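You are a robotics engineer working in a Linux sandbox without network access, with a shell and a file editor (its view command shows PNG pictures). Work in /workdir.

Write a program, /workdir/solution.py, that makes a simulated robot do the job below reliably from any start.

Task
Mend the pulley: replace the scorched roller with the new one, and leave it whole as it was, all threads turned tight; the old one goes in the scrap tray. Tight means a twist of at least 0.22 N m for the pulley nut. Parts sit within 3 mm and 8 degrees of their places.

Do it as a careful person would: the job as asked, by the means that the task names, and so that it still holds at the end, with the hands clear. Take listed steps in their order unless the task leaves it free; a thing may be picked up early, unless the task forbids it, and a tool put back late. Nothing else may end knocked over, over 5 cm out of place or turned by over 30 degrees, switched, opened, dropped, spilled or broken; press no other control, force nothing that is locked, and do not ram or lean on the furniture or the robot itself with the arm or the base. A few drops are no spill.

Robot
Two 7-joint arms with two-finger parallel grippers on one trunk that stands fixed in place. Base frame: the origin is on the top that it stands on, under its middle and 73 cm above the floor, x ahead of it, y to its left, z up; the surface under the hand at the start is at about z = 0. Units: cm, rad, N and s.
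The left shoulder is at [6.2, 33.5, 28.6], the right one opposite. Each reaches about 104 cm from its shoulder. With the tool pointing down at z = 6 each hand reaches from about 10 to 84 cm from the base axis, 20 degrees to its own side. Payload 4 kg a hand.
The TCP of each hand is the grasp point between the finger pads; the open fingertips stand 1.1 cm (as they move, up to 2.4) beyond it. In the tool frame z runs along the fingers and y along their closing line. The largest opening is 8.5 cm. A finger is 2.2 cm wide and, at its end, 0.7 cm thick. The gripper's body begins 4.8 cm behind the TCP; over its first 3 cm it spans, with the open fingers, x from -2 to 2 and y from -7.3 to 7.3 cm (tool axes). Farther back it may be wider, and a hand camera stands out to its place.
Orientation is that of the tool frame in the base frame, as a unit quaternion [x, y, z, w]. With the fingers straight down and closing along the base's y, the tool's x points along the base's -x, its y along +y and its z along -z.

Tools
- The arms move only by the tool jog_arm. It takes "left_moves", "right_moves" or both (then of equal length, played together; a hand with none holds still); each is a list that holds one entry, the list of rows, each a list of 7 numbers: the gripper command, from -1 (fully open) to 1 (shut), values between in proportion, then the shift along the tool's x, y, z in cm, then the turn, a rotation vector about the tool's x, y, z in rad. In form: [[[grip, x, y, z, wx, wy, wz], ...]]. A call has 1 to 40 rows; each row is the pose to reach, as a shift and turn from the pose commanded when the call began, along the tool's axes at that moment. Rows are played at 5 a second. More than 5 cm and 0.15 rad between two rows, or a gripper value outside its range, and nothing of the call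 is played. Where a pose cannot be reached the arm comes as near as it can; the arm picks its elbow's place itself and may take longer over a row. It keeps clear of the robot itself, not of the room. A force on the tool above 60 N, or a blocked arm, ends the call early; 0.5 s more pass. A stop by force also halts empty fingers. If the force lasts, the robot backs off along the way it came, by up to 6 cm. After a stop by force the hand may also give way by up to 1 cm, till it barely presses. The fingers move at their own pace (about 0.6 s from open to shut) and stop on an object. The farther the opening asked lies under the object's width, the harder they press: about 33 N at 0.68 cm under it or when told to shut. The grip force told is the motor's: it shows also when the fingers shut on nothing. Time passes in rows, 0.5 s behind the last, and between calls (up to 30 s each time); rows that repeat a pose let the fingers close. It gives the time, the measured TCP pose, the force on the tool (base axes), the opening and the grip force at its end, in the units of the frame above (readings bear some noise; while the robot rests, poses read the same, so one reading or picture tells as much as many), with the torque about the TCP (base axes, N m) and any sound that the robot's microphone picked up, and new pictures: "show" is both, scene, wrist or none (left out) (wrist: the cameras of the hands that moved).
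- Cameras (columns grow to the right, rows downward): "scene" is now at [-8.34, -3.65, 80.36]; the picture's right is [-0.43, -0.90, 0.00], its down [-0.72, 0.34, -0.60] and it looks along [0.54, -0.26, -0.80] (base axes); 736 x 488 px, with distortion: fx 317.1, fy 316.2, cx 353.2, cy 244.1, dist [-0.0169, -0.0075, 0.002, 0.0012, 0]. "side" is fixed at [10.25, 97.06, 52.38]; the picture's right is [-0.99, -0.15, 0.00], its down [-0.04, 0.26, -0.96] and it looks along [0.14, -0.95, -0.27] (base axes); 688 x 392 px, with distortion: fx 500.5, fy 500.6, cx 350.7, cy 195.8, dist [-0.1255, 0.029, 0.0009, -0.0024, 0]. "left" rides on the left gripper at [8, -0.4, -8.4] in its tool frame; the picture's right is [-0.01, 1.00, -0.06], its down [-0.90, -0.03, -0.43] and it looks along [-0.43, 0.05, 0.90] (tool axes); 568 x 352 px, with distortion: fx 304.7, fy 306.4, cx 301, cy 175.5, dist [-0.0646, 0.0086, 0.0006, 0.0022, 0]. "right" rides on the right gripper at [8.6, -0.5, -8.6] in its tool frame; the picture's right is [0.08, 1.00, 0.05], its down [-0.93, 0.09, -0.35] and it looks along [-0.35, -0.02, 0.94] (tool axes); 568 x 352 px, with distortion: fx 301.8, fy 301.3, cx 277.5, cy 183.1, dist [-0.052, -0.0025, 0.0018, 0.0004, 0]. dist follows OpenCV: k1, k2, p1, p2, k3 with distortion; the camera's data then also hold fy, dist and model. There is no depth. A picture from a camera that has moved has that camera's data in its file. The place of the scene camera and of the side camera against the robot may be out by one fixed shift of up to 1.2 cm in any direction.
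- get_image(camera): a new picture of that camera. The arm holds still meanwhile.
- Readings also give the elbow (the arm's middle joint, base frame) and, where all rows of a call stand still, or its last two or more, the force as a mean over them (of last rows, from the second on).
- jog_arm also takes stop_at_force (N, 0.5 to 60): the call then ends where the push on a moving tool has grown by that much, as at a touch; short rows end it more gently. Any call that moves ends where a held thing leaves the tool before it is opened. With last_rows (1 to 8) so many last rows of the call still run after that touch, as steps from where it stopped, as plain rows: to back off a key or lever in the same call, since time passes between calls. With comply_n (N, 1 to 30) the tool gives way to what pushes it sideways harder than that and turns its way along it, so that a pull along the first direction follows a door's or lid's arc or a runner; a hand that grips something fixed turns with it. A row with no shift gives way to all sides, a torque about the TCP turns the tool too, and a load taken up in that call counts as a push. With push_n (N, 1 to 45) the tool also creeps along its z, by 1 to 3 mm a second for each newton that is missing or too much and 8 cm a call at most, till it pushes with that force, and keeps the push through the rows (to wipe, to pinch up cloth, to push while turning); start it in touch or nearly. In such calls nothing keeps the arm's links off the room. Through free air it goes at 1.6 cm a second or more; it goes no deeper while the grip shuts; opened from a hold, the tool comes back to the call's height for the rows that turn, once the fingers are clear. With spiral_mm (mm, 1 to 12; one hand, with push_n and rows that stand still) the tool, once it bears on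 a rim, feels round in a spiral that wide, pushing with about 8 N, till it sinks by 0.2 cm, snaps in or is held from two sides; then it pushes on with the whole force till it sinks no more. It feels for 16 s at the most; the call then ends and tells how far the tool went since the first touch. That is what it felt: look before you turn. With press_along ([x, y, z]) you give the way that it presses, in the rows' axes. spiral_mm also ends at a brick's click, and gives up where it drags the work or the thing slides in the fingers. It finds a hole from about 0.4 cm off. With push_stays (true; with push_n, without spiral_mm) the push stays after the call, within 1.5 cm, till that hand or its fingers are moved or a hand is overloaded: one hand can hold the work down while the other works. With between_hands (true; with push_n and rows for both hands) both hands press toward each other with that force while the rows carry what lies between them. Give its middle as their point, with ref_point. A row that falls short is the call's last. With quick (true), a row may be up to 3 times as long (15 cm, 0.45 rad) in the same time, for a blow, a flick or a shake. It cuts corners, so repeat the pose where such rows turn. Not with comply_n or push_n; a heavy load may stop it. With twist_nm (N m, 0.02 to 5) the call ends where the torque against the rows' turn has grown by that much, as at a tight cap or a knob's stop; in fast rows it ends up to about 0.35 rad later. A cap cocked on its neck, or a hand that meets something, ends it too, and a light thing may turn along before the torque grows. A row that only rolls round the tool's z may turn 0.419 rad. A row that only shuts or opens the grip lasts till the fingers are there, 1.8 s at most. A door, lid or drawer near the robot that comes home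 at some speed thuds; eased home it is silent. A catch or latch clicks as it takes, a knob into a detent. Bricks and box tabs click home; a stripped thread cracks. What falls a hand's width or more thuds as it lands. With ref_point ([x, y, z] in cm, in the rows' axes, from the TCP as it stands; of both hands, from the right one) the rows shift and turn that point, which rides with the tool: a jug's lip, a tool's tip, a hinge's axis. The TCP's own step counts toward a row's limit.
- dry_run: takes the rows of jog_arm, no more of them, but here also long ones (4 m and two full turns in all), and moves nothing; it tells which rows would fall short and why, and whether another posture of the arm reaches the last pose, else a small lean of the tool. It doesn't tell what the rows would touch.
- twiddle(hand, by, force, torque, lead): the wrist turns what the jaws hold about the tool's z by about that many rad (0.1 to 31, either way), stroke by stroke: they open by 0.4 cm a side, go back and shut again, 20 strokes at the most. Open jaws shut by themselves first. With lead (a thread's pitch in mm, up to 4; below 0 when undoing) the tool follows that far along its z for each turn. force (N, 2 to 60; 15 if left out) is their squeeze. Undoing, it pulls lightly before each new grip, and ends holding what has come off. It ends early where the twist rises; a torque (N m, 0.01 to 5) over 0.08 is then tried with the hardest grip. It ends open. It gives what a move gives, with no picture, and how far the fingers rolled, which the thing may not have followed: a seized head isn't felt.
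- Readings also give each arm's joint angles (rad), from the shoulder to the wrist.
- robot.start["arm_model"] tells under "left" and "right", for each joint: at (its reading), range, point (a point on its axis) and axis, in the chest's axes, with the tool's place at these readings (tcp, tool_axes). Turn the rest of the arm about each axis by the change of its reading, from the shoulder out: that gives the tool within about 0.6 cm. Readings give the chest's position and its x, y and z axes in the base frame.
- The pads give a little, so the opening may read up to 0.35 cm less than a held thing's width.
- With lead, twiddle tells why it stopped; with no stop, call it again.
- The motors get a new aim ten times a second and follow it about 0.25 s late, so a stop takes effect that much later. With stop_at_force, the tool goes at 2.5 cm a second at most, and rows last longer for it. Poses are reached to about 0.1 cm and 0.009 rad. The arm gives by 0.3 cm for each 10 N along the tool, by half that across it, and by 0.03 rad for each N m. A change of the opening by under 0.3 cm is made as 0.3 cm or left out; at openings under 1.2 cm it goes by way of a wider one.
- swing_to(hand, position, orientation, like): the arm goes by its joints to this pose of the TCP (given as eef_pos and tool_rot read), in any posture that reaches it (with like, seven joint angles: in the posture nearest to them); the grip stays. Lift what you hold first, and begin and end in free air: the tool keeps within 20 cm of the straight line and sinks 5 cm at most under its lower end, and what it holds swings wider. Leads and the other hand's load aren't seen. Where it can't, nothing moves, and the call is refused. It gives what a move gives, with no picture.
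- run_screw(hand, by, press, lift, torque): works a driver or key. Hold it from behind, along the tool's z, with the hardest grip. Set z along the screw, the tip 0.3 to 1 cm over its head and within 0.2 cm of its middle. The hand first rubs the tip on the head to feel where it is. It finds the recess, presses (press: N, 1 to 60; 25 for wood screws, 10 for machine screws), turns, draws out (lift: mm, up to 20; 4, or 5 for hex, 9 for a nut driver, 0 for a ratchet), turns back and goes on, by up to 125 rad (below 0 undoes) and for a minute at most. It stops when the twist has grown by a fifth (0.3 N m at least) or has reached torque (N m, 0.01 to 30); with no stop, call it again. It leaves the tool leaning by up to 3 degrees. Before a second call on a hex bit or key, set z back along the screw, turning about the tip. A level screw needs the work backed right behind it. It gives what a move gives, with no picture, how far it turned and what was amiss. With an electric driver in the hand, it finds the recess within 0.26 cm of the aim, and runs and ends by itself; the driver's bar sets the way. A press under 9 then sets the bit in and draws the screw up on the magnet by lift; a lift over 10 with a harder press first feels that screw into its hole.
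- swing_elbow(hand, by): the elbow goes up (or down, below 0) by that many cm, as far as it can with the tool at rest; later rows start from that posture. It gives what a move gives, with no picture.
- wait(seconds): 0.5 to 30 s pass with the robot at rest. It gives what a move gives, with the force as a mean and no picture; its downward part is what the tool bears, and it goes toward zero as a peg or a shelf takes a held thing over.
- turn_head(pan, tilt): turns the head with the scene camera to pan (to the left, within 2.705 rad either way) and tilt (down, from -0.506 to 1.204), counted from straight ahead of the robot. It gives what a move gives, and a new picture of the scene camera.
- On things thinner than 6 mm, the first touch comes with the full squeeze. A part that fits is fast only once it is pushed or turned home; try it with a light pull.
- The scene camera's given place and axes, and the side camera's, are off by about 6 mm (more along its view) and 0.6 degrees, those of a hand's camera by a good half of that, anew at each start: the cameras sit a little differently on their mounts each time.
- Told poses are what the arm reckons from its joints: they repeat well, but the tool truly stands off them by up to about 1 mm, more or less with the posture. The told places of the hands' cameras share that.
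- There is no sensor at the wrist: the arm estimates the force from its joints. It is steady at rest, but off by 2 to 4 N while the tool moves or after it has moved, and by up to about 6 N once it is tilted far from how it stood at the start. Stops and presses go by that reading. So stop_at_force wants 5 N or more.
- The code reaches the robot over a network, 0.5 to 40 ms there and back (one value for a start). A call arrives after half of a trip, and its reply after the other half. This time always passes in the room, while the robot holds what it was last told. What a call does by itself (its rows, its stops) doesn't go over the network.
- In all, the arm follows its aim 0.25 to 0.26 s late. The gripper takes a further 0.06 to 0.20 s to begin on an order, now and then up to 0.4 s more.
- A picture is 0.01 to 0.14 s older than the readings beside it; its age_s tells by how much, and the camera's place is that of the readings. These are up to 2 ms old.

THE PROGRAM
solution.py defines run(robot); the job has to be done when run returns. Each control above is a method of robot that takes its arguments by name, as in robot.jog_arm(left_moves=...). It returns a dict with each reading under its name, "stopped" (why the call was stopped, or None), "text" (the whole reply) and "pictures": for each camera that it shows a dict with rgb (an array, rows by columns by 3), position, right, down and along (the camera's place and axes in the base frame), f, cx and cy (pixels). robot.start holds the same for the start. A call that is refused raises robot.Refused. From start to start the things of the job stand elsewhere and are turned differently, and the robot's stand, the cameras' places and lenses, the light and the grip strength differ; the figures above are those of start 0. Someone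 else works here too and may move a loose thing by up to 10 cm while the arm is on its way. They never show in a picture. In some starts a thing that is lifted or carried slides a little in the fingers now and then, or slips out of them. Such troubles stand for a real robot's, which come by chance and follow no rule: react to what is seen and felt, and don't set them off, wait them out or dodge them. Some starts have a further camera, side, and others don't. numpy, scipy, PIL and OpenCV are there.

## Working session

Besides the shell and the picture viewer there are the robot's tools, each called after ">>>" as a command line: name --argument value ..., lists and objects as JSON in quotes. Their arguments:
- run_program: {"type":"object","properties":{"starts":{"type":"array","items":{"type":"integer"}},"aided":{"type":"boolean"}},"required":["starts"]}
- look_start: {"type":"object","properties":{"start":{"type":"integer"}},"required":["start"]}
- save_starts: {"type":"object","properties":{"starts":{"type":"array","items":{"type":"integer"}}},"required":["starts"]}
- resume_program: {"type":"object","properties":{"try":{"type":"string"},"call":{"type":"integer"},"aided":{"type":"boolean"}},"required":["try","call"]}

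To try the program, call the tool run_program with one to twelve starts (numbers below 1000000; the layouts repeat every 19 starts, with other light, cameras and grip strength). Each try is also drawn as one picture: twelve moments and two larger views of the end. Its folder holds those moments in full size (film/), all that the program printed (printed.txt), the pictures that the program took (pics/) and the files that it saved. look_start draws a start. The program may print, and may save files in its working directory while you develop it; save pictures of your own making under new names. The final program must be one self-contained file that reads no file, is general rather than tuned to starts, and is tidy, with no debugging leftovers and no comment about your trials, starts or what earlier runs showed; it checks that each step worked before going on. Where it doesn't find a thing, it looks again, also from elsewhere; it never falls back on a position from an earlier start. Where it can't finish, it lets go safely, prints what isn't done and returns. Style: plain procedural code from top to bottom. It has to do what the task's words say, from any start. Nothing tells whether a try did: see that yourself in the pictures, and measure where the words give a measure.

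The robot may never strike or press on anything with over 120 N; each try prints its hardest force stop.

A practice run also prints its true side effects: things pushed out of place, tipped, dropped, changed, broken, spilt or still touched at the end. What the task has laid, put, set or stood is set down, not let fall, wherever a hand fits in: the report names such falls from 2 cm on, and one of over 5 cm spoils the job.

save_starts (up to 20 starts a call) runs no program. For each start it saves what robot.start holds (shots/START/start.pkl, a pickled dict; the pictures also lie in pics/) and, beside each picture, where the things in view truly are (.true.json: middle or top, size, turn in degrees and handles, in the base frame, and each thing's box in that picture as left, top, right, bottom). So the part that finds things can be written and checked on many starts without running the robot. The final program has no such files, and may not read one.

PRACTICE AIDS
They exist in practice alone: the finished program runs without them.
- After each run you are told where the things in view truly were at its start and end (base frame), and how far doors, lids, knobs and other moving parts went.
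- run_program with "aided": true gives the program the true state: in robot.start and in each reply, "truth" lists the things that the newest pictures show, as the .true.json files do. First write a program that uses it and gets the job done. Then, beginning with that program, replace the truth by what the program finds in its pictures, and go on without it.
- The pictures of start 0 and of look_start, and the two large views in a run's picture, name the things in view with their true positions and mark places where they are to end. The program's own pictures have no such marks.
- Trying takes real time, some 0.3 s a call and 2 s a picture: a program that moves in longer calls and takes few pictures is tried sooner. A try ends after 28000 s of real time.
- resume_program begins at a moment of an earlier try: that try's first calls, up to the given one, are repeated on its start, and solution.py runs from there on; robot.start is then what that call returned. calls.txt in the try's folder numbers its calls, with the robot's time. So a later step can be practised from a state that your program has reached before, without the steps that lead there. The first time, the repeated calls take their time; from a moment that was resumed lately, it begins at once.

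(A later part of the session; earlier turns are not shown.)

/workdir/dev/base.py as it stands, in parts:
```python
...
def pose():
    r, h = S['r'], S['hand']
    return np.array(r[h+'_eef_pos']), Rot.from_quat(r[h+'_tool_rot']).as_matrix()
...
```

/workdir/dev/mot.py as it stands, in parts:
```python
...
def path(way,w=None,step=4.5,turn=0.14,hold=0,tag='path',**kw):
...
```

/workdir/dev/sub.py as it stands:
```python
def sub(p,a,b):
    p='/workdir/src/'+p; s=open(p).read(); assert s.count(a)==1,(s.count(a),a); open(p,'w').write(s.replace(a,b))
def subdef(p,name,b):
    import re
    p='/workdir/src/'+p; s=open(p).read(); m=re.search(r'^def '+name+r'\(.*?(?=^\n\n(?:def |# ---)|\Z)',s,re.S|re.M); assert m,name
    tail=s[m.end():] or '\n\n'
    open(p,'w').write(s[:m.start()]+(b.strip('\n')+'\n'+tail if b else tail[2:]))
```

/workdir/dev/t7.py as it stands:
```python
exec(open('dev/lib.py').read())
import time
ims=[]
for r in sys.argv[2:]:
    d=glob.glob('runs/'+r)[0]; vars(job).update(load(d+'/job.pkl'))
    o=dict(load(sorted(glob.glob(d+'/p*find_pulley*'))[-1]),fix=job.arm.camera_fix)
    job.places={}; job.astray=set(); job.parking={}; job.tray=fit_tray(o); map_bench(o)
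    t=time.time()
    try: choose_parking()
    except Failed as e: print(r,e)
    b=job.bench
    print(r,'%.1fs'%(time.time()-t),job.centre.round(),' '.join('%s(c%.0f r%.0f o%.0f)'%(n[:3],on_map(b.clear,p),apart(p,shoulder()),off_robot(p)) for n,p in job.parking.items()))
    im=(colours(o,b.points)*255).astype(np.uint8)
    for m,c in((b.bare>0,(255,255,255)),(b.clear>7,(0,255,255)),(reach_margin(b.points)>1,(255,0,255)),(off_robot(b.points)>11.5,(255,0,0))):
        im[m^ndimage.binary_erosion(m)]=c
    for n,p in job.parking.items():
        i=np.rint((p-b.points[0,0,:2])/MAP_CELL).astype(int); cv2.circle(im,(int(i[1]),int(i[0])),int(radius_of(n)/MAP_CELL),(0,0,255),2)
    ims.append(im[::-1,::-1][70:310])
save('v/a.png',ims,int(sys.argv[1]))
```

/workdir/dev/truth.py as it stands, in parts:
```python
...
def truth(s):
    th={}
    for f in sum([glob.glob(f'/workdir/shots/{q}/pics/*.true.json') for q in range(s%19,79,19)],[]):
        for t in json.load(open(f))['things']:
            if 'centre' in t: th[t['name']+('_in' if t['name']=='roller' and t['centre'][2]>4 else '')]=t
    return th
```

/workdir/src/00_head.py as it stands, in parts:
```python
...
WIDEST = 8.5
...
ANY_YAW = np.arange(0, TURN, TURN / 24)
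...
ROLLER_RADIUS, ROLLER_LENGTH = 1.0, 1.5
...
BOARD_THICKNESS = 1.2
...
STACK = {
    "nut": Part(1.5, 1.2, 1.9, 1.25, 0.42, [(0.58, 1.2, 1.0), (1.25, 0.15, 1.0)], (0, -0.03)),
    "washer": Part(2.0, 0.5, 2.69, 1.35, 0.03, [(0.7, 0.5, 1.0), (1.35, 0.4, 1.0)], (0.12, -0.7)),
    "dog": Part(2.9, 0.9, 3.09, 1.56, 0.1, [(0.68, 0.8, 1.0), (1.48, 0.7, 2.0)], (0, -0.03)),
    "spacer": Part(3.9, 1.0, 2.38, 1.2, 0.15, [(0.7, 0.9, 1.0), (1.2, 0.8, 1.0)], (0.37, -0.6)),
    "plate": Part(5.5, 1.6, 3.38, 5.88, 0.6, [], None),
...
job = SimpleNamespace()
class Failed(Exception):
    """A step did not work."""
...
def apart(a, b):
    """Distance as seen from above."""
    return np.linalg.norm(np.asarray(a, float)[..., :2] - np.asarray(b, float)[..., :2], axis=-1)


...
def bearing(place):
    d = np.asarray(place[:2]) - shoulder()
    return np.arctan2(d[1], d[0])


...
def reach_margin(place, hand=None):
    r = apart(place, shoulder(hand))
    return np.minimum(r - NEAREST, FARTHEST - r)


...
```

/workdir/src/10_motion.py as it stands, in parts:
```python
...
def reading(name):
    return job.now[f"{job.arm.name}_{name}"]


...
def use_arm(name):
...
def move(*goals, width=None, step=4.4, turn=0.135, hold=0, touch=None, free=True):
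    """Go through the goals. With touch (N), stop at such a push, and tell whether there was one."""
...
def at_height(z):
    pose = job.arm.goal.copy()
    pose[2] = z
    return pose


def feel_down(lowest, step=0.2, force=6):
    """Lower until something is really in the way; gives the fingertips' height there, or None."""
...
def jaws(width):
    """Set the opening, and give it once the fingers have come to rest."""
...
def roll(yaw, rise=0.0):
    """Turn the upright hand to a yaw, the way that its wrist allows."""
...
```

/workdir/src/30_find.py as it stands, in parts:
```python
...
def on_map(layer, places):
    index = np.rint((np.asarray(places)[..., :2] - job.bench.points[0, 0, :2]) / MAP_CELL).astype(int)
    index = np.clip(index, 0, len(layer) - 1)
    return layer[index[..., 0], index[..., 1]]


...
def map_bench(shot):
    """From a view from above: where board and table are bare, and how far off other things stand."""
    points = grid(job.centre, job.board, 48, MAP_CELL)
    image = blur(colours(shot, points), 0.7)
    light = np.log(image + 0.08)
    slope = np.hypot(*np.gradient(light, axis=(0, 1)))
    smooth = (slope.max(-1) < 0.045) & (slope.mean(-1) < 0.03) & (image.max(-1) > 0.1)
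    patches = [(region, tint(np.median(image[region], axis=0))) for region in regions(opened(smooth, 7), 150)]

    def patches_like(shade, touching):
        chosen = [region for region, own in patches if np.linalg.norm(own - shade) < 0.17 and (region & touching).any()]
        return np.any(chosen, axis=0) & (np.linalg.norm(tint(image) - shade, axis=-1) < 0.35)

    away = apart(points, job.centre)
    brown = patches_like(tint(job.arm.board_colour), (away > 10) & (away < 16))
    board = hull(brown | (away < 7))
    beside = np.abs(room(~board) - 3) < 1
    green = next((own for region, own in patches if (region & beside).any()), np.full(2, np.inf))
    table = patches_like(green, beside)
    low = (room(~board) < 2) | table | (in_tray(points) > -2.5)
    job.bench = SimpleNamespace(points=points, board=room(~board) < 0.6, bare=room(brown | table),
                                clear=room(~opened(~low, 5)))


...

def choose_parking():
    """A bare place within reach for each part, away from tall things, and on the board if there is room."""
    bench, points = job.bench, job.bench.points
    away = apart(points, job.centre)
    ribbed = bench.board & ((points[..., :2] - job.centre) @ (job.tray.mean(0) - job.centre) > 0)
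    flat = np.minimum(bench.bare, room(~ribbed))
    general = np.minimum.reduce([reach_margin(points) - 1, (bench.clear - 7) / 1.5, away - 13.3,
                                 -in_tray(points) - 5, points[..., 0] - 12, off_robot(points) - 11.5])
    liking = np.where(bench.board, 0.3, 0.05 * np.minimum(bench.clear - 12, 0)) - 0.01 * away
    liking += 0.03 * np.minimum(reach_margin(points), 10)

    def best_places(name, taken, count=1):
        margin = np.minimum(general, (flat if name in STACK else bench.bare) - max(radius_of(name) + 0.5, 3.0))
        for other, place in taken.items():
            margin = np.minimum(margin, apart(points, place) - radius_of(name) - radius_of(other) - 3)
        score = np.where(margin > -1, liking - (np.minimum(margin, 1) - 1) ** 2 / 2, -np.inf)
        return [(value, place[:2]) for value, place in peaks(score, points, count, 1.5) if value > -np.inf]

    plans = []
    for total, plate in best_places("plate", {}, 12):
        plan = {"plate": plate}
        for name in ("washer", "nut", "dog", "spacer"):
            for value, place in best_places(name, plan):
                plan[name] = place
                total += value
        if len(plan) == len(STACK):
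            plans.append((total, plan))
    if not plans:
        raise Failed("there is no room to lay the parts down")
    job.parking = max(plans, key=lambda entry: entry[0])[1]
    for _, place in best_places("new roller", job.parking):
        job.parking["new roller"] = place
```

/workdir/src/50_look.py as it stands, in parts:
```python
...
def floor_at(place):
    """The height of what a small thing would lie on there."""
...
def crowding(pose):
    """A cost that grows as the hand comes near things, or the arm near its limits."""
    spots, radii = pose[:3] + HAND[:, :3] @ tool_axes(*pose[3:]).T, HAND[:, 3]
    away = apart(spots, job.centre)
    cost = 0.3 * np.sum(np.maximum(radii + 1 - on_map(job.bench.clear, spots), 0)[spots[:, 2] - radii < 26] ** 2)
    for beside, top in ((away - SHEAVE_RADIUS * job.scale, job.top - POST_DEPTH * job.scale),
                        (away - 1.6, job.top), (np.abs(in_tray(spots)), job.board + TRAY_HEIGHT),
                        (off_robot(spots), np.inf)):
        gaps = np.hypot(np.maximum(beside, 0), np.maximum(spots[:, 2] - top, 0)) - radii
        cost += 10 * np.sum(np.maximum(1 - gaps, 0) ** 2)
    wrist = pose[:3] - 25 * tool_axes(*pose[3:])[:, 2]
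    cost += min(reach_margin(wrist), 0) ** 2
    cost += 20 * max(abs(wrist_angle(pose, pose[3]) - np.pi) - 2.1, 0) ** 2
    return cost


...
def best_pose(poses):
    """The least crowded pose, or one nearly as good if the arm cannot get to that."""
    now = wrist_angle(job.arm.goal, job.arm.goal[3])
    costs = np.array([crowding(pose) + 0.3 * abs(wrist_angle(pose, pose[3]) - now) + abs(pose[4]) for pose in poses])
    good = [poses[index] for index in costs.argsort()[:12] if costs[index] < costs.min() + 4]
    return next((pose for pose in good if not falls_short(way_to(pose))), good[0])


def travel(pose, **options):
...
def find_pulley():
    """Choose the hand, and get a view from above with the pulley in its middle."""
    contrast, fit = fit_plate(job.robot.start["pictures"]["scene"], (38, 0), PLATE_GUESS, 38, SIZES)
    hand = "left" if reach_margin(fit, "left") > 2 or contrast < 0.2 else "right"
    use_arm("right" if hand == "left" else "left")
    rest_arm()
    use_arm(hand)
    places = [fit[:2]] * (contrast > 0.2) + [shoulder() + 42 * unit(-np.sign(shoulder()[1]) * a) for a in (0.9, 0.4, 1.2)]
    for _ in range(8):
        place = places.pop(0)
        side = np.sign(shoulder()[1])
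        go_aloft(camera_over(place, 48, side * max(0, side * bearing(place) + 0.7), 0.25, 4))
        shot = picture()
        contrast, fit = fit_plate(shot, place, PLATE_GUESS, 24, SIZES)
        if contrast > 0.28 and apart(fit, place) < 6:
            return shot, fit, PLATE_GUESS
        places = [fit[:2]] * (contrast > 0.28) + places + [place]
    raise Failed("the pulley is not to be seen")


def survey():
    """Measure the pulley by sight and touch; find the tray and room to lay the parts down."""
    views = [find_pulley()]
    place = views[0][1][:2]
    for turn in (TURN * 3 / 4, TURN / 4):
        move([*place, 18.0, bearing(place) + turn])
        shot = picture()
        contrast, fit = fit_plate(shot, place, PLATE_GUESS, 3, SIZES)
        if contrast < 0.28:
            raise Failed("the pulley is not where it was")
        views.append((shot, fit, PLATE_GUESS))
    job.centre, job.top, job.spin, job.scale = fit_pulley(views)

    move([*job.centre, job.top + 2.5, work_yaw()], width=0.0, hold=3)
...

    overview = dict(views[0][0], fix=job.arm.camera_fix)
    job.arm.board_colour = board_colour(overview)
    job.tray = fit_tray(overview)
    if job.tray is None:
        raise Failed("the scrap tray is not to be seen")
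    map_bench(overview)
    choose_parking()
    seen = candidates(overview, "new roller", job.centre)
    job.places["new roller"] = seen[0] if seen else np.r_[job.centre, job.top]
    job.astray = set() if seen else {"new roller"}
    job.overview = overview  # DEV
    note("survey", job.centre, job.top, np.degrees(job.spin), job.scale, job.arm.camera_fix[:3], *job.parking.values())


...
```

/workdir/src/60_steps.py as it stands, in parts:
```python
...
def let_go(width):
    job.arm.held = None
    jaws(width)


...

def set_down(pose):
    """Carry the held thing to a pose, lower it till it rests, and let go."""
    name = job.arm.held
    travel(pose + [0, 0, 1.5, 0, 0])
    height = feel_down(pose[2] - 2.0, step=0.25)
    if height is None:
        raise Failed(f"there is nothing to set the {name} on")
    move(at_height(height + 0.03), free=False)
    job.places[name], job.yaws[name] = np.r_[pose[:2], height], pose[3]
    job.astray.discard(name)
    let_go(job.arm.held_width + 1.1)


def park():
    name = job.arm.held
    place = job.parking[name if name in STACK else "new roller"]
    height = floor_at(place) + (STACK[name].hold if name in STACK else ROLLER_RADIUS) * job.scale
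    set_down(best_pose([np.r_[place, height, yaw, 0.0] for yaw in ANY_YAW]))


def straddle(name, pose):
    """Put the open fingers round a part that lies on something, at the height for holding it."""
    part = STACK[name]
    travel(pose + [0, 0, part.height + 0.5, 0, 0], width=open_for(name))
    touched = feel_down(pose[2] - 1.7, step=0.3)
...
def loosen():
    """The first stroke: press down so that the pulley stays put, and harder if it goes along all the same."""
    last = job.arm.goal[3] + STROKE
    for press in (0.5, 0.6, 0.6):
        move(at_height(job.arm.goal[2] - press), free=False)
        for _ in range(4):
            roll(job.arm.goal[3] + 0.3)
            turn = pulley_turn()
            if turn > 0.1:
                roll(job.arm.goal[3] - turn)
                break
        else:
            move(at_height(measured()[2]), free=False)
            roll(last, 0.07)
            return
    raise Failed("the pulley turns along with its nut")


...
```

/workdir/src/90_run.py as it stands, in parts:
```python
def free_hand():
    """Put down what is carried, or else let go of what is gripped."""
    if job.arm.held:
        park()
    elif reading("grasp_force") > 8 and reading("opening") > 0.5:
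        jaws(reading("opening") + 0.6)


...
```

View /workdir/v/a.png

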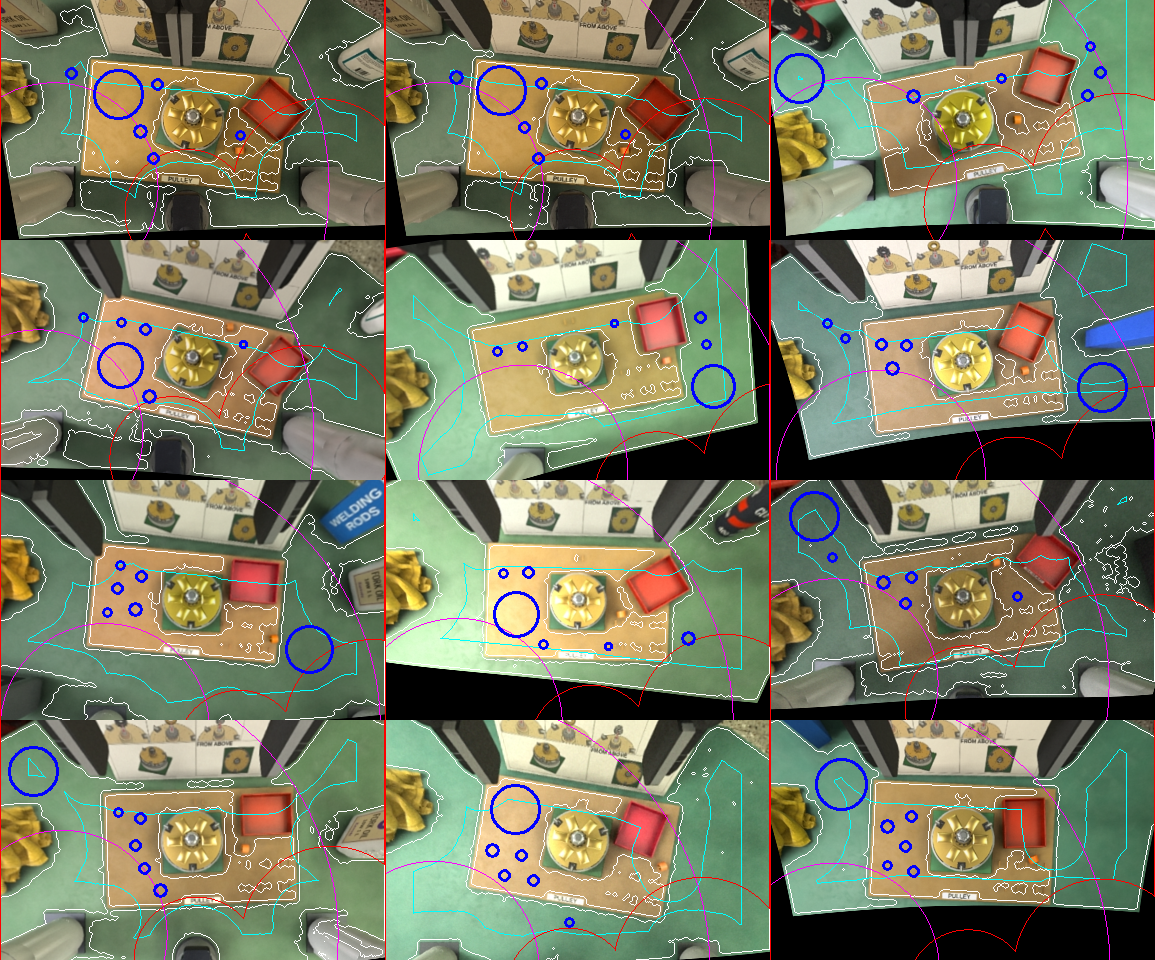

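```bash
cd /workdir && cat > /tmp/e.py <<'EOF'
exec(open('/workdir/dev/sub.py').read())
sub('30_find.py','''    general = np.minimum.reduce([reach_margin(points) - 1, (bench.clear - 7) / 1.5, away - 13.3,
''','''    clear = np.min([on_map(bench.clear, job.centre + share * offsets) for share in np.linspace(0.6, 1, 6)], axis=0)
    general = np.minimum.reduce([reach_margin(points) - 1, (clear - 7) / 1.5, away - 13.3,
''')
sub('30_find.py','''    away = apart(points, job.centre)
    ribbed = bench.board & ((points[..., :2] - job.centre) @''','''    offsets, away = points[..., :2] - job.centre, apart(points, job.centre)
    ribbed = bench.board & (offsets @''')
sub('30_find.py','np.minimum(bench.clear - 12, 0)','np.minimum(clear - 12, 0)')
sub('30_find.py','''    for total, plate in best_places("plate", {}, 12):
        plan = {"plate": plate}
''','''    for value, place in best_places("plate", {}, 12):
        total, plan = 3 * value, {"plate": place}
''')
sub('50_look.py','''    use_arm(hand)
    places =''','''    use_arm(hand)
    job.arm.width = 0.0
    places =''')
sub('50_look.py','''        move([*place, 18.0, bearing(place) + turn])''','''        move([*place, 18.0, bearing(place) + turn], width=WIDEST)''')
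EOF
python /tmp/e.py
python dev/t7.py 3 029_start8 024_start8 029_start17 024_start6 023_start1 024_start13 029_start14 029_start16 029_start50 029_start18 029_start15 029_start22; python - <<'EOF'
import sys; sys.path.insert(0,'/workdir/dev')
from truth import truth
t=truth(17)
for k,v in t.items(): print(k,{a:b for a,b in v.items() if a in('centre','size','yaw','tilt','top')})
EOF
```

```text
029_start8 0.7s [22. -1.] pla(c10 r28 o30) was(c10 r26 o12) nut(c8 r29 o41) dog(c17 r26 o19) spa(c6 r37 o29) new(c15 r48 o14)
024_start8 0.7s [22. -1.] pla(c10 r29 o30) was(c9 r26 o12) nut(c8 r28 o40) dog(c15 r26 o19) spa(c6 r37 o29) new(c15 r49 o14)
029_start17 0.7s [21.  6.] pla(c14 r66 o13) was(c7 r26 o29) nut(c7 r30 o53) dog(c7 r26 o48) spa(c9 r69 o22) new(c7 r45 o28)
024_start6 0.7s [24. -5.] pla(c9 r37 o29) was(c14 r29 o19) nut(c9 r29 o13) dog(c15 r26 o27) spa(c8 r31 o38) new(c7 r56 o17)
023_start1 0.7s [33. 20.] pla(c9 r30 o47) was(c14 r50 o24) nut(c12 r57 o31) dog(c10 r51 o18) spa(c9 r56 o25) new(c7 r43 o40)
024_start13 0.7s [34. 13.] pla(c8 r58 o15) was(c9 r33 o43) nut(c8 r33 o47) dog(c14 r27 o41) spa(c9 r35 o54) new(c8 r29 o49)
029_start14 0.7s [38. 12.] pla(c10 r38 o48) was(c20 r28 o37) nut(c16 r27 o43) dog(c12 r53 o19) spa(c13 r50 o15) new(c11 r38 o15)
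029_start16 0.7s [36.  4.] pla(c10 r39 o42) was(c13 r30 o32) nut(c8 r28 o26) dog(c14 r61 o13) spa(c14 r29 o36) new(c9 r42 o22)
029_start50 0.7s [26.  1.] pla(c8 r29 o45) was(c8 r33 o32) nut(c15 r27 o26) dog(c9 r28 o34) spa(c11 r26 o13) new(c16 r51 o20)
029_start18 0.7s [29.  1.] pla(c8 r33 o46) was(c8 r35 o34) nut(c15 r29 o28) dog(c13 r27 o16) spa(c14 r26 o22) new(c8 r34 o38)
029_start15 0.7s [37. -2.] pla(c9 r44 o43) was(c20 r35 o32) nut(c20 r33 o25) dog(c16 r32 o36) spa(c20 r29 o29) new(c10 r36 o13)
029_start22 0.7s [37.  1.] pla(c13 r39 o40) was(c8 r31 o29) nut(c8 r27 o32) dog(c9 r41 o51) spa(c8 r35 o45) new(c8 r28 o42)
roller_in {'centre': [22.1, 2.3, 5.8], 'size': [2.1, 1.6, 2.1], 'yaw': -73.0, 'tilt': 0}
roller {'centre': [21.9, -7.3, 1.3], 'size': [2.1, 1.6, 2.1], 'yaw': 1.0, 'tilt': 0}
ramp plate {'centre': [21.0, 5.9, 7.9], 'size': [12.2, 12.1, 1.7], 'yaw': -73.0, 'tilt': 0}
starter dog {'centre': [21.1, 5.9, 10.3], 'size': [3.2, 3.2, 0.9], 'yaw': -73.0, 'tilt': 0}
bronze spacer {'centre': [21.1, 5.9, 9.3], 'size': [2.5, 2.5, 1.0], 'yaw': -73.0, 'tilt': 0}
thrust washer {'centre': [21.1, 5.9, 11.0], 'size': [2.8, 2.8, 0.5], 'yaw': -73.0, 'tilt': 0}
pulley nut {'centre': [21.1, 5.9, 12.0], 'size': [2.6, 2.6, 1.2], 'yaw': -87.0, 'tilt': 0}
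scorched roller {'centre': [24.7, 5.1, 5.8], 'size': [2.1, 1.6, 2.1], 'yaw': -13.0, 'tilt': 1}
pulley leaflet {'centre': [46.9, 8.8, 12.0], 'size': [40.7, 18.7, 25.7], 'yaw': -77.0, 'tilt': 0}
brake cleaner can {'centre': [42.0, 41.8, 9.4], 'size': [6.2, 6.2, 20.5], 'yaw': 55.0, 'tilt': 0}
scrap tray {'centre': [32.2, -14.7, 1.4], 'size': [11.5, 9.8, 2.3], 'yaw': -20.0, 'tilt': 0}
sliding sheave {'centre': [21.1, 5.9, 6.5], 'size': [14.5, 14.5, 12.6], 'yaw': -73.0, 'tilt': 0}
pulley board {'centre': [21.6, 3.2, -0.2], 'size': [49.4, 28.8, 1.4], 'yaw': -77.0, 'tilt': 0}
```

View /workdir/v/a.png

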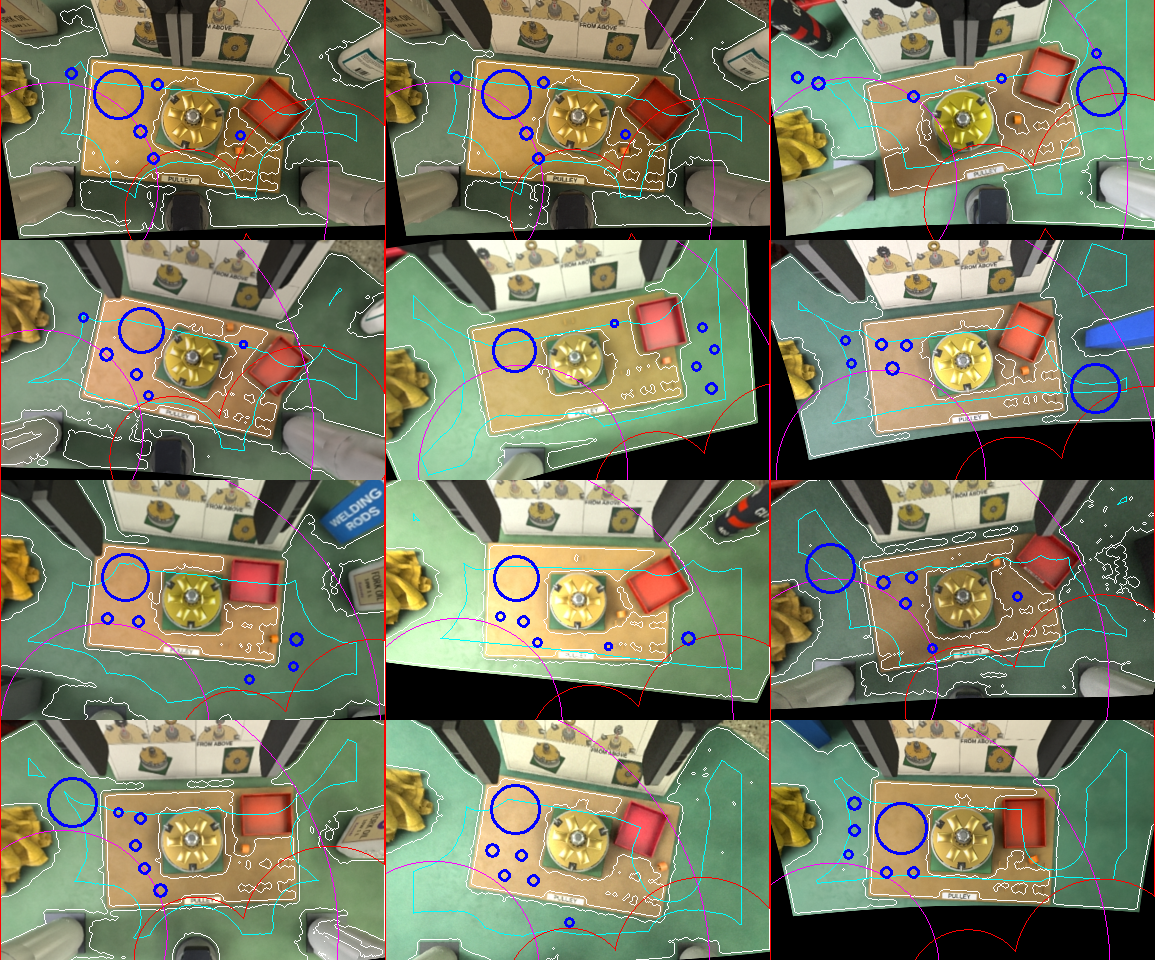

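```bash
cd /workdir && cat > /tmp/e.py <<'EOF'
exec(open('/workdir/dev/sub.py').read())
sub('30_find.py','''    for _, place in best_places("new roller", job.parking):
        job.parking["new roller"] = place
''','''    spare = [place for _, place in best_places("new roller", job.parking)]
    job.parking.update({"new roller": (spare or [job.places["new roller"][:2]])[0], "old roller": job.tray.mean(0)})
''')
sub('50_look.py','''    choose_parking()
    seen = candidates''','''    seen = candidates''')
sub('50_look.py','''    job.overview = overview  # DEV
''','''    choose_parking()
    job.overview = overview  # DEV
''')
sub('50_look.py','np.maximum(radii + 1 - on_map','np.maximum(radii + 2 - on_map')
subdef('60_steps.py','park','''
def park():
    """Set the held thing down at its parking place, turned so that it can be pinched crosswise as well."""
    name = job.arm.held
    place = job.parking[name]
    height = floor_at(place) + (STACK[name].hold if name in STACK else ROLLER_RADIUS) * job.scale
    poses = np.array([np.r_[place, height, yaw, 0.0] for yaw in ANY_YAW])
    costs = np.array([crowding(pose) for pose in poses])
    costs += np.minimum(np.roll(costs, len(costs) // 4), np.roll(costs, -len(costs) // 4))
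    set_down(best_pose(poses[costs < costs.min() + 1]))
''')
subdef('90_run.py','free_hand','''
def free_hand(in_place):
    """Put what is carried down, at its parking place or else right below; let go of what is only gripped."""
    if job.arm.held and in_place:
        lower_held(job.board - BOARD_THICKNESS - 1)
    elif job.arm.held:
        park()
    elif reading("grasp_force") > 8 and reading("opening") > 0.5:
        jaws(reading("opening") + 0.6)
''')
sub('90_run.py','''    for _ in range(4):
        try:
            free_hand()
''','''    for count in range(4):
        try:
            free_hand(in_place=count > 1 and step is rest_arm)
''')
subdef('60_steps.py','set_down','''
def lower_held(lowest):
    """Lower the held thing till it rests, and let go."""
    name = job.arm.held
    height = feel_down(lowest, step=0.25)
    if height is None:
        raise Failed(f"there is nothing to set the {name} on")
    move(at_height(height + 0.03), free=False)
    job.places[name], job.yaws[name] = job.arm.goal[:3].copy(), job.arm.goal[3]
    job.astray.discard(name)
    let_go(job.arm.held_width + 1.1)


def set_down(pose):
    travel(pose + [0, 0, 1.5, 0, 0])
    lower_held(pose[2] - 2.0)
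''')
EOF
python /tmp/e.py && ./build.sh; python -c "
for l in (17,8,1,13,14,16,12,6,15,3): print(l,[s for s in range(51,79) if s%19==l])"
```

```text
unused: ['_N']
17 [55, 74]
8 [65]
1 [58, 77]
13 [51, 70]
14 [52, 71]
16 [54, 73]
12 [69]
6 [63]
15 [53, 72]
3 [60]
```

>>> run_program --starts '[55,65,58,51,52,54,69,63,53,60]' --aided true

```text
start 55: the program ran to its end; ended at 590 s after 456 calls; force stops 0; side effects: brake cleaner can was pushed out of place; picture: runs/031_start55/film.png
truly, at the start (base frame, cm): roller middle [21.9, -7.3, 1.3], turned 1.0 degrees; roller middle [20.0, 9.5, 5.8], turned 107.0 degrees; roller middle [17.4, 6.8, 5.8], turned 167.0 degrees; ramp plate middle [21.0, 5.9, 7.9], turned -73.0 degrees; starter dog middle [21.1, 5.9, 10.3], turned -73.0 degrees; bronze spacer middle [21.1, 5.9, 9.3], turned -73.0 degrees; thrust washer middle [21.1, 5.9, 11.0], turned -73.0 degrees; pulley nut middle [21.1, 5.9, 12.0], turned -87.0 degrees; scrap tray top [32.2, -14.7, 0.6], turned -20.0 degrees; scrap tray middle [32.2, -14.7, 1.4], turned -20.0 degrees; pulley leaflet middle [46.9, 8.8, 12.0], turned -77.0 degrees; brake cleaner can middle [42.0, 41.8, 9.4], turned 55.0 degrees; sliding sheave middle [21.1, 5.9, 6.5], turned -73.0 degrees
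truly, at the end (base frame, cm): roller middle [24.8, 4.9, 5.9], turned -13.0 degrees; roller middle [20.1, 9.3, 5.9], turned 107.0 degrees; roller middle [17.5, 6.7, 5.8], turned 167.0 degrees; ramp plate middle [21.1, 5.7, 7.9], turned -74.0 degrees; starter dog middle [21.2, 5.8, 10.3], turned -75.0 degrees; bronze spacer middle [21.2, 5.7, 9.3], turned -73.0 degrees; thrust washer middle [21.2, 5.8, 11.0], turned -74.0 degrees; pulley nut middle [21.2, 5.8, 11.9], turned 82.0 degrees; scorched roller middle [32.2, -14.6, 1.7], turned -60.0 degrees; scrap tray top [32.2, -14.7, 0.6], turned -20.0 degrees; brake cleaner can middle [42.8, 39.1, 9.4], turned 86.0 degrees
The nut is tightened with about 0.60 N m.
The pulley is mended.
real 890 s, cpu 6

start 65: the program ran to its end; ended at 619 s after 475 calls; force stops 0; side effects: none; picture: runs/031_start65/film.png
truly, at the start (base frame, cm): roller middle [21.3, -4.9, 6.2], turned -107.0 degrees; roller middle [15.6, -12.7, 1.6], turned -86.0 degrees; roller middle [18.7, -2.1, 6.2], turned -167.0 degrees; ramp plate middle [22.3, -1.2, 8.3], turned -107.0 degrees; starter dog middle [22.4, -1.3, 10.6], turned -107.0 degrees; bronze spacer middle [22.4, -1.3, 9.6], turned -107.0 degrees; thrust washer middle [22.4, -1.2, 11.3], turned -106.0 degrees; pulley nut middle [22.4, -1.3, 12.4], turned -115.0 degrees; scrap tray top [25.2, -20.7, 0.9], turned 49.0 degrees; pulley leaflet middle [47.3, -1.8, 12.2], turned -95.0 degrees; degreaser spray middle [36.6, -42.9, 12.8], turned 61.0 degrees; scrap tray middle [25.2, -20.7, 1.7], turned 49.0 degrees; fork oil bottle middle [46.5, 37.5, 10.2], turned 97.0 degrees; sliding sheave middle [22.4, -1.3, 6.9], turned -107.0 degrees
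truly, at the end (base frame, cm): roller middle [21.3, -5.0, 6.2], turned -107.0 degrees; roller middle [19.9, 1.4, 6.2], turned -47.0 degrees; roller middle [18.8, -2.2, 6.2], turned -167.0 degrees; ramp plate middle [22.4, -1.3, 8.3], turned -108.0 degrees; starter dog middle [22.4, -1.2, 10.6], turned -109.0 degrees; bronze spacer middle [22.4, -1.3, 9.6], turned -109.0 degrees; thrust washer middle [22.4, -1.3, 11.3], turned -108.0 degrees; pulley nut middle [22.4, -1.3, 12.2], turned -122.0 degrees; scorched roller middle [25.2, -20.8, 2.0], turned 90.0 degrees; scrap tray top [25.3, -20.7, 0.9], turned 49.0 degrees; degreaser spray middle [36.6, -42.9, 12.8], turned 61.0 degrees; yellow t-shirt middle [27.2, 48.7, 2.8], its own corners (two of the hem, then the upper outer ends) [[19.2, 49.9, -0.5], [27.0, 51.0, -0.6], [28.0, 38.7, -0.6], [21.9, 56.5, -0.4]], the middle of its top edge [35.9, 42.6, -0.6], 17% lying open
The nut is tightened with about 0.57 N m.
The pulley is mended.
real 915 s, cpu 6

start 58: the program ran to its end; ended at 567 s after 459 calls; force stops 0; side effects: none; picture: runs/031_start58/film.png
truly, at the start (base frame, cm): roller middle [33.3, -1.9, 1.2], turned 102.0 degrees; roller middle [36.0, 19.0, 5.2], turned -19.0 degrees; ramp plate middle [32.8, 20.0, 7.1], turned -79.0 degrees; starter dog middle [32.9, 20.0, 9.2], turned -79.0 degrees; bronze spacer middle [32.9, 20.0, 8.3], turned -79.0 degrees; thrust washer middle [32.9, 20.0, 9.8], turned -79.0 degrees; pulley nut middle [32.9, 20.0, 10.6], turned 135.0 degrees; scorched roller middle [33.5, 16.8, 5.2], turned -79.0 degrees; scrap tray top [42.0, -0.3, 0.6], turned 12.0 degrees; scrap tray middle [42.0, -0.3, 1.4], turned 12.0 degrees; pulley leaflet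 middle [57.6, 24.2, 11.5], turned -80.0 degrees; sliding sheave middle [32.9, 20.0, 5.8], turned -79.0 degrees; yellow t-shirt middle [24.8, 67.9, 2.6], its own corners (two of the hem, then the upper outer ends) [[16.8, 66.8, -0.7], [23.9, 70.0, -0.8], [28.3, 58.6, -0.8], [17.5, 73.9, -0.6]], the middle of its top edge [34.9, 64.5, -0.7], 17% lying open; pulley board middle [32.9, 20.0, -0.2], turned -79.0 degrees
truly, at the end (base frame, cm): roller middle [33.7, 17.2, 5.2], turned 102.0 degrees; roller middle [36.1, 19.5, 5.2], turned -18.0 degrees; ramp plate middle [32.9, 20.5, 7.1], turned -78.0 degrees; starter dog middle [33.0, 20.5, 9.1], turned -79.0 degrees; bronze spacer middle [33.0, 20.5, 8.3], turned -74.0 degrees; thrust washer middle [33.0, 20.5, 9.8], turned -78.0 degrees; pulley nut middle [33.0, 20.5, 10.6], turned -52.0 degrees; scorched roller middle [42.1, -0.4, 1.5], turned -90.0 degrees; scrap tray top [42.1, -0.3, 0.6], turned 12.0 degrees; yellow t-shirt middle [24.8, 67.9, 2.6], its own corners (two of the hem, then the upper outer ends) [[16.8, 66.8, -0.7], [23.9, 70.0, -0.8], [28.3, 58.6, -0.8], [17.5, 73.9, -0.6]], the middle of its top edge [34.9, 64.5, -0.7], 17% lying open
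The nut is tightened with about 0.54 N m.
The pulley is mended.
real 869 s, cpu 6

start 51: the program ran to its end; ended at 607 s after 476 calls; force stops 0; side effects: none; picture: runs/031_start51/film.png
truly, at the start (base frame, cm): roller middle [34.9, 9.6, 6.3], turned -79.0 degrees; roller middle [32.4, -2.0, 1.8], turned 15.0 degrees; roller middle [31.4, 10.8, 6.3], turned -139.0 degrees; ramp plate middle [34.2, 13.2, 8.4], turned -79.0 degrees; starter dog middle [34.2, 13.2, 10.7], turned -79.0 degrees; bronze spacer middle [34.2, 13.2, 9.7], turned -79.0 degrees; thrust washer middle [34.2, 13.2, 11.4], turned -79.0 degrees; pulley nut middle [34.2, 13.2, 12.5], turned -49.0 degrees; scrap tray top [41.6, -2.0, 1.1], turned 156.0 degrees; welding rod box middle [40.6, -22.5, 8.3], turned 89.0 degrees; scrap tray middle [41.6, -2.0, 1.9], turned 156.0 degrees; pulley leaflet middle [59.1, 14.5, 12.3], turned -83.0 degrees; sliding sheave middle [34.2, 13.2, 7.0], turned -79.0 degrees; pulley board middle [33.3, 12.7, 0.3], turned -83.0 degrees; yellow t-shirt middle [28.4, 61.0, 3.1], its own corners (two of the hem, then the upper outer ends) [[20.3, 60.4, -0.3], [27.6, 63.2, -0.3], [31.3, 51.4, -0.3], [21.4, 67.4, -0.1]], the middle of its top edge [38.2, 57.0, -0.3], 17% lying open
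truly, at the end (base frame, cm): roller middle [35.0, 9.6, 6.3], turned -79.0 degrees; roller middle [30.8, 14.3, 6.3], turned -19.0 degrees; roller middle [31.4, 10.7, 6.3], turned -139.0 degrees; ramp plate middle [34.2, 13.2, 8.4], turned -79.0 degrees; starter dog middle [34.2, 13.2, 10.7], turned -81.0 degrees; bronze spacer middle [34.3, 13.1, 9.7], turned -80.0 degrees; thrust washer middle [34.3, 13.2, 11.4], turned -156.0 degrees; pulley nut middle [34.3, 13.2, 12.3], turned -139.0 degrees; scorched roller middle [41.2, -1.6, 2.2], turned 150.0 degrees; scrap tray top [41.7, -2.1, 1.1], turned 156.0 degrees; yellow t-shirt middle [28.4, 61.0, 3.1], its own corners (two of the hem, then the upper outer ends) [[20.3, 60.4, -0.3], [27.6, 63.2, -0.3], [31.3, 51.4, -0.3], [21.4, 67.4, -0.1]], the middle of its top edge [38.2, 57.0, -0.3], 17% lying open
Trouble while trying to take the washer off: the washer slipped out of the fingers.
The nut is tightened with about 0.57 N m.
The pulley is mended.
real 918 s, cpu 7

start 52: the program ran to its end; ended at 564 s after 439 calls; force stops 0; side effects: none; picture: runs/031_start52/film.png
truly, at the start (base frame, cm): roller middle [37.5, 8.0, 6.5], turned -92.0 degrees; roller middle [28.7, -8.3, 2.0], turned -175.0 degrees; ramp plate middle [37.5, 11.5, 8.5], turned -92.0 degrees; starter dog middle [37.6, 11.5, 10.8], turned -92.0 degrees; bronze spacer middle [37.6, 11.5, 9.8], turned -92.0 degrees; thrust washer middle [37.6, 11.5, 11.5], turned -92.0 degrees; pulley nut middle [37.6, 11.5, 12.4], turned -92.0 degrees; scorched roller middle [34.4, 9.9, 6.5], turned -152.0 degrees; scrap tray top [42.5, -3.3, 1.4], turned 85.0 degrees; welding rod box middle [57.2, -25.2, 8.6], turned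 -136.0 degrees; fork oil bottle middle [41.1, -31.3, 10.7], turned -168.0 degrees; scrap tray middle [42.5, -3.3, 2.2], turned 85.0 degrees; pulley leaflet middle [62.5, 8.1, 12.7], turned -97.0 degrees; yellow t-shirt middle [43.2, 61.3, 3.4], its own corners (two of the hem, then the upper outer ends) [[35.2, 62.5, 0.0], [42.9, 63.6, 0.0], [44.0, 51.3, -0.1], [37.8, 69.1, 0.1]], the middle of its top edge [51.9, 55.2, 0.0], 17% lying open; sliding sheave middle [37.6, 11.5, 7.2], turned -92.0 degrees; engine oil bottle middle [15.7, 57.2, 16.7], turned -97.0 degrees
truly, at the end (base frame, cm): roller middle [37.2, 8.1, 6.5], turned -92.0 degrees; roller middle [34.2, 10.0, 6.5], turned -153.0 degrees; ramp plate middle [37.4, 11.7, 8.5], turned -92.0 degrees; starter dog middle [37.4, 11.7, 10.8], turned -93.0 degrees; bronze spacer middle [37.4, 11.8, 9.8], turned -93.0 degrees; thrust washer middle [37.4, 11.8, 11.5], turned -94.0 degrees; pulley nut middle [37.4, 11.8, 12.4], turned -127.0 degrees; scorched roller middle [42.6, -3.3, 2.4], turned -135.0 degrees; scrap tray top [42.5, -3.4, 1.4], turned 85.0 degrees; engine oil bottle middle [15.7, 57.2, 16.7], turned -97.0 degrees; yellow t-shirt middle [43.2, 61.3, 3.4], its own corners (two of the hem, then the upper outer ends) [[35.2, 62.5, 0.0], [42.9, 63.6, 0.0], [44.0, 51.3, -0.1], [37.8, 69.1, 0.1]], the middle of its top edge [51.9, 55.2, 0.0], 17% lying open
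The nut is tightened with about 0.55 N m.
The pulley is mended.
real 844 s, cpu 6

start 54: the program ran to its end; ended at 556 s after 466 calls; force stops 0; side effects: none; picture: runs/031_start54/film.png
truly, at the start (base frame, cm): roller middle [36.2, 0.0, 6.3], turned -92.0 degrees; roller middle [33.4, -7.1, 2.1], turned 99.0 degrees; roller middle [33.3, 2.0, 6.3], turned -152.0 degrees; ramp plate middle [36.3, 3.6, 8.3], turned -92.0 degrees; starter dog middle [36.3, 3.6, 10.5], turned -92.0 degrees; bronze spacer middle [36.3, 3.6, 9.6], turned -92.0 degrees; thrust washer middle [36.3, 3.6, 11.2], turned -92.0 degrees; pulley nut middle [36.3, 3.6, 12.0], turned 38.0 degrees; scrap tray top [40.5, -15.8, 1.5], turned 120.0 degrees; brake cleaner can middle [55.9, -34.3, 10.1], turned 101.0 degrees; scrap tray middle [40.5, -15.8, 2.3], turned 120.0 degrees; sliding sheave middle [36.3, 3.6, 7.0], turned -92.0 degrees; pulley leaflet middle [62.5, 2.2, 12.4], turned -91.0 degrees; pulley board middle [36.3, 3.6, 0.6], turned -92.0 degrees; heat paint can middle [67.5, 36.6, 10.1], turned 51.0 degrees
truly, at the end (base frame, cm): roller middle [36.4, 0.0, 6.3], turned -92.0 degrees; roller middle [39.6, 5.2, 6.4], turned 28.0 degrees; roller middle [33.4, 2.0, 6.4], turned -152.0 degrees; ramp plate middle [36.6, 3.7, 8.3], turned 148.0 degrees; starter dog middle [36.6, 3.6, 10.5], turned -91.0 degrees; bronze spacer middle [36.6, 3.6, 9.6], turned -92.0 degrees; thrust washer middle [36.6, 3.6, 11.2], turned -94.0 degrees; pulley nut middle [36.5, 3.6, 12.0], turned -119.0 degrees; scorched roller middle [40.7, -15.8, 2.5], turned 15.0 degrees; scrap tray top [40.6, -15.8, 1.5], turned 120.0 degrees; yellow t-shirt middle [39.2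, 52.0, 3.4], its own corners (two of the hem, then the upper outer ends) [[31.2, 52.7, 0.0], [38.9, 54.3, 0.0], [40.6, 42.1, 0.0], [33.4, 59.5, 0.1]], the middle of its top edge [48.3, 46.5, 0.0], 17% lying open
Trouble while trying to put the plate on: the fingers did not close on the plate.
The nut is tightened with about 0.55 N m.
The pulley is mended.
real 793 s, cpu 6

start 69: the program ran to its end; ended at 602 s after 464 calls; force stops 0; side effects: none; picture: runs/031_start69/film.png
truly, at the start (base frame, cm): roller middle [27.2, -2.3, 6.4], turned -80.0 degrees; roller middle [36.1, -6.8, 2.0], turned -170.0 degrees; roller middle [23.8, -1.1, 6.4], turned -140.0 degrees; ramp plate middle [26.6, 1.3, 8.5], turned -80.0 degrees; starter dog middle [26.6, 1.3, 10.8], turned -80.0 degrees; bronze spacer middle [26.6, 1.3, 9.8], turned -80.0 degrees; thrust washer middle [26.6, 1.3, 11.5], turned -80.0 degrees; pulley nut middle [26.6, 1.3, 12.5], turned 112.0 degrees; scrap tray top [36.8, -19.0, 1.3], turned -129.0 degrees; pulley leaflet middle [53.0, 4.6, 12.2], turned -81.0 degrees; scrap tray middle [36.8, -19.0, 2.1], turned -129.0 degrees; workshop manual middle [34.4, -46.7, 12.3], turned 109.0 degrees; sliding sheave middle [26.6, 1.3, 7.1], turned -80.0 degrees; pulley board middle [26.6, 1.3, 0.5], turned -80.0 degrees
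truly, at the end (base frame, cm): roller middle [27.2, -2.6, 6.5], turned -80.0 degrees; roller middle [23.1, 2.2, 6.5], turned -20.0 degrees; roller middle [23.7, -1.4, 6.5], turned -140.0 degrees; ramp plate middle [26.6, 0.9, 8.5], turned -81.0 degrees; starter dog middle [26.5, 0.9, 10.8], turned -82.0 degrees; bronze spacer middle [26.6, 0.9, 9.8], turned -85.0 degrees; thrust washer middle [26.6, 1.1, 11.5], turned -82.0 degrees; pulley nut middle [26.6, 1.0, 12.3], turned -167.0 degrees; scorched roller middle [36.7, -19.2, 2.4], turned 165.0 degrees; scrap tray top [36.8, -19.1, 1.3], turned -129.0 degrees; workshop manual middle [34.4, -46.7, 12.3], turned 109.0 degrees; yellow t-shirt middle [19.6, 49.3, 3.4], its own corners (two of the hem, then the upper outer ends) [[11.6, 48.4, 0.0], [18.8, 51.5, 0.0], [23.0, 39.9, -0.1], [12.4, 55.5, 0.1]], the middle of its top edge [29.6, 45.7, 0.0], 17% lying open
The nut is tightened with about 0.70 N m.
The pulley is mended.
real 898 s, cpu 6

start 63: the program ran to its end; ended at 582 s after 449 calls; force stops 0; side effects: none; picture: runs/031_start63/film.png
truly, at the start (base frame, cm): roller middle [32.7, -14.2, 2.0], turned 5.0 degrees; roller middle [25.6, -1.6, 6.3], turned 66.0 degrees; ramp plate middle [24.0, -4.9, 8.3], turned -114.0 degrees; starter dog middle [24.1, -4.9, 10.5], turned -114.0 degrees; bronze spacer middle [24.1, -4.9, 9.6], turned -114.0 degrees; thrust washer middle [24.1, -4.9, 11.2], turned -114.0 degrees; pulley nut middle [24.1, -4.9, 12.0], turned -114.0 degrees; scorched roller middle [27.7, -4.5, 6.3], turned 6.0 degrees; scrap tray top [23.1, -26.1, 1.4], turned 140.0 degrees; pulley leaflet middle [47.9, -10.2, 12.2], turned -101.0 degrees; degreaser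 spray middle [36.0, -52.7, 13.2], turned -45.0 degrees; scrap tray middle [23.1, -26.1, 2.1], turned 140.0 degrees; sliding sheave middle [24.1, -4.9, 7.0], turned -114.0 degrees; pulley board middle [23.3, -4.1, 0.5], turned -102.0 degrees
truly, at the end (base frame, cm): roller middle [27.7, -4.7, 6.3], turned 6.0 degrees; roller middle [25.6, -1.8, 6.3], turned 66.0 degrees; ramp plate middle [24.1, -5.0, 8.3], turned -114.0 degrees; starter dog middle [24.1, -5.0, 10.5], turned -114.0 degrees; bronze spacer middle [24.1, -5.0, 9.6], turned -114.0 degrees; thrust washer middle [24.2, -5.0, 11.2], turned -115.0 degrees; pulley nut middle [24.1, -5.1, 12.0], turned 108.0 degrees; scorched roller middle [23.2, -26.1, 2.4], turned 75.0 degrees; scrap tray top [23.1, -26.2, 1.4], turned 140.0 degrees; degreaser spray middle [36.0, -52.7, 13.2], turned -45.0 degrees; yellow t-shirt middle [35.1, 43.0, 3.3], its own corners (two of the hem, then the upper outer ends) [[27.3, 45.2, -0.1], [35.1, 45.3, -0.1], [34.6, 33.0, -0.2], [30.7, 51.4, 0.0]], the middle of its top edge [43.0, 35.9, -0.1], 17% lying open
The nut is tightened with about 0.70 N m.
The pulley is mended.
real 878 s, cpu 6

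start 53: the program ran to its end; ended at 262 s after 226 calls; force stops 0; side effects: none; picture: runs/031_start53/film.png
truly, at the start (base frame, cm): roller middle [31.1, -23.2, 2.2], turned 18.0 degrees; roller middle [37.8, 1.5, 6.9], turned 78.0 degrees; roller middle [34.1, 0.3, 6.9], turned 138.0 degrees; ramp plate middle [36.9, -2.3, 9.0], turned -102.0 degrees; starter dog middle [37.0, -2.3, 11.4], turned -102.0 degrees; bronze spacer middle [37.0, -2.3, 10.4], turned -102.0 degrees; thrust washer middle [37.0, -2.3, 12.1], turned -102.0 degrees; pulley nut middle [37.0, -2.3, 13.2], turned -54.0 degrees; scrap tray top [40.1, -17.6, 1.5], turned -21.0 degrees; pulley leaflet middle [61.7, -5.8, 12.8], turned -100.0 degrees; scrap tray middle [40.1, -17.6, 2.3], turned -21.0 degrees; sliding sheave middle [37.0, -2.3, 7.6], turned -102.0 degrees; pulley board middle [36.1, -1.5, 0.7], turned -100.0 degrees
truly, at the end (base frame, cm): roller middle [36.2, -6.1, 6.9], turned -101.0 degrees; roller middle [39.8, -4.8, 6.9], turned -41.0 degrees; roller middle [31.0, -23.2, 2.2], turned 18.0 degrees; roller middle [37.7, 1.4, 6.9], turned 79.0 degrees; roller middle [34.1, 0.3, 6.9], turned 139.0 degrees; roller middle [33.3, -3.5, 6.9], turned -162.0 degrees; ramp plate middle [45.7, 14.0, 2.0], turned -142.0 degrees; starter dog middle [35.0, 19.0, 1.6], turned -82.0 degrees; bronze spacer middle [28.8, 15.4, 1.7], turned -82.0 degrees; thrust washer middle [34.3, 11.7, 1.4], turned -98.0 degrees; pulley nut middle [27.6, 9.0, 1.8], turned -165.0 degrees; scorched roller middle [40.1, -17.6, 2.6], turned 0.0 degrees; scrap tray top [40.1, -17.6, 1.5], turned -21.0 degrees
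Trouble while trying to seat the new roller: something is in the fingers' way.
Trouble while trying to seat the new roller: something is in the fingers' way.
Trouble while trying to seat the new roller: something is in the fingers' way.
Trouble while trying to seat the new roller: something is in the fingers' way.
The pulley is not mended. Not done: seat the new roller, and all that follows.
real 362 s, cpu 6

start 60: the program ran to its end; ended at 581 s after 454 calls; force stops 0; side effects: none; picture: runs/031_start60/film.png
truly, at the start (base frame, cm): roller middle [37.3, -2.3, 6.5], turned -93.0 degrees; roller middle [33.2, -15.9, 1.8], turned 111.0 degrees; roller middle [33.9, -0.3, 6.5], turned -153.0 degrees; ramp plate middle [37.4, 1.5, 8.7], turned -93.0 degrees; starter dog middle [37.5, 1.5, 11.1], turned -93.0 degrees; bronze spacer middle [37.5, 1.5, 10.1], turned -93.0 degrees; thrust washer middle [37.5, 1.5, 11.8], turned -93.0 degrees; pulley nut middle [37.4, 1.5, 12.9], turned -166.0 degrees; scrap tray top [42.0, -13.4, 1.1], turned 2.0 degrees; scrap tray middle [42.0, -13.4, 1.8], turned 2.0 degrees; sliding sheave middle [37.4, 1.5, 7.2], turned -93.0 degrees; pulley board middle [37.4, 1.5, 0.2], turned -93.0 degrees; pulley leaflet middle [63.6, 2.1, 11.9], turned -91.0 degrees
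truly, at the end (base frame, cm): roller middle [37.4, -2.3, 6.5], turned -93.0 degrees; roller middle [34.4, 3.6, 6.5], turned 147.0 degrees; roller middle [34.1, -0.3, 6.5], turned -153.0 degrees; ramp plate middle [37.5, 1.6, 8.7], turned -93.0 degrees; starter dog middle [37.7, 1.6, 11.1], turned -92.0 degrees; bronze spacer middle [37.7, 1.5, 10.1], turned -93.0 degrees; thrust washer middle [37.7, 1.5, 11.8], turned -94.0 degrees; pulley nut middle [37.6, 1.5, 12.7], turned -53.0 degrees; scorched roller middle [42.2, -13.5, 2.2], turned 135.0 degrees; scrap tray top [42.0, -13.4, 1.1], turned 2.0 degrees; yellow t-shirt middle [41.1, 49.9, 3.0], its own corners (two of the hem, then the upper outer ends) [[33.1, 50.8, -0.4], [40.8, 52.2, -0.4], [42.3, 40.0, -0.5], [35.4, 57.5, -0.3]], the middle of its top edge [50.1, 44.2, -0.4], 17% lying open
The nut is tightened with about 0.58 N m.
The pulley is mended.
real 907 s, cpu 7
```

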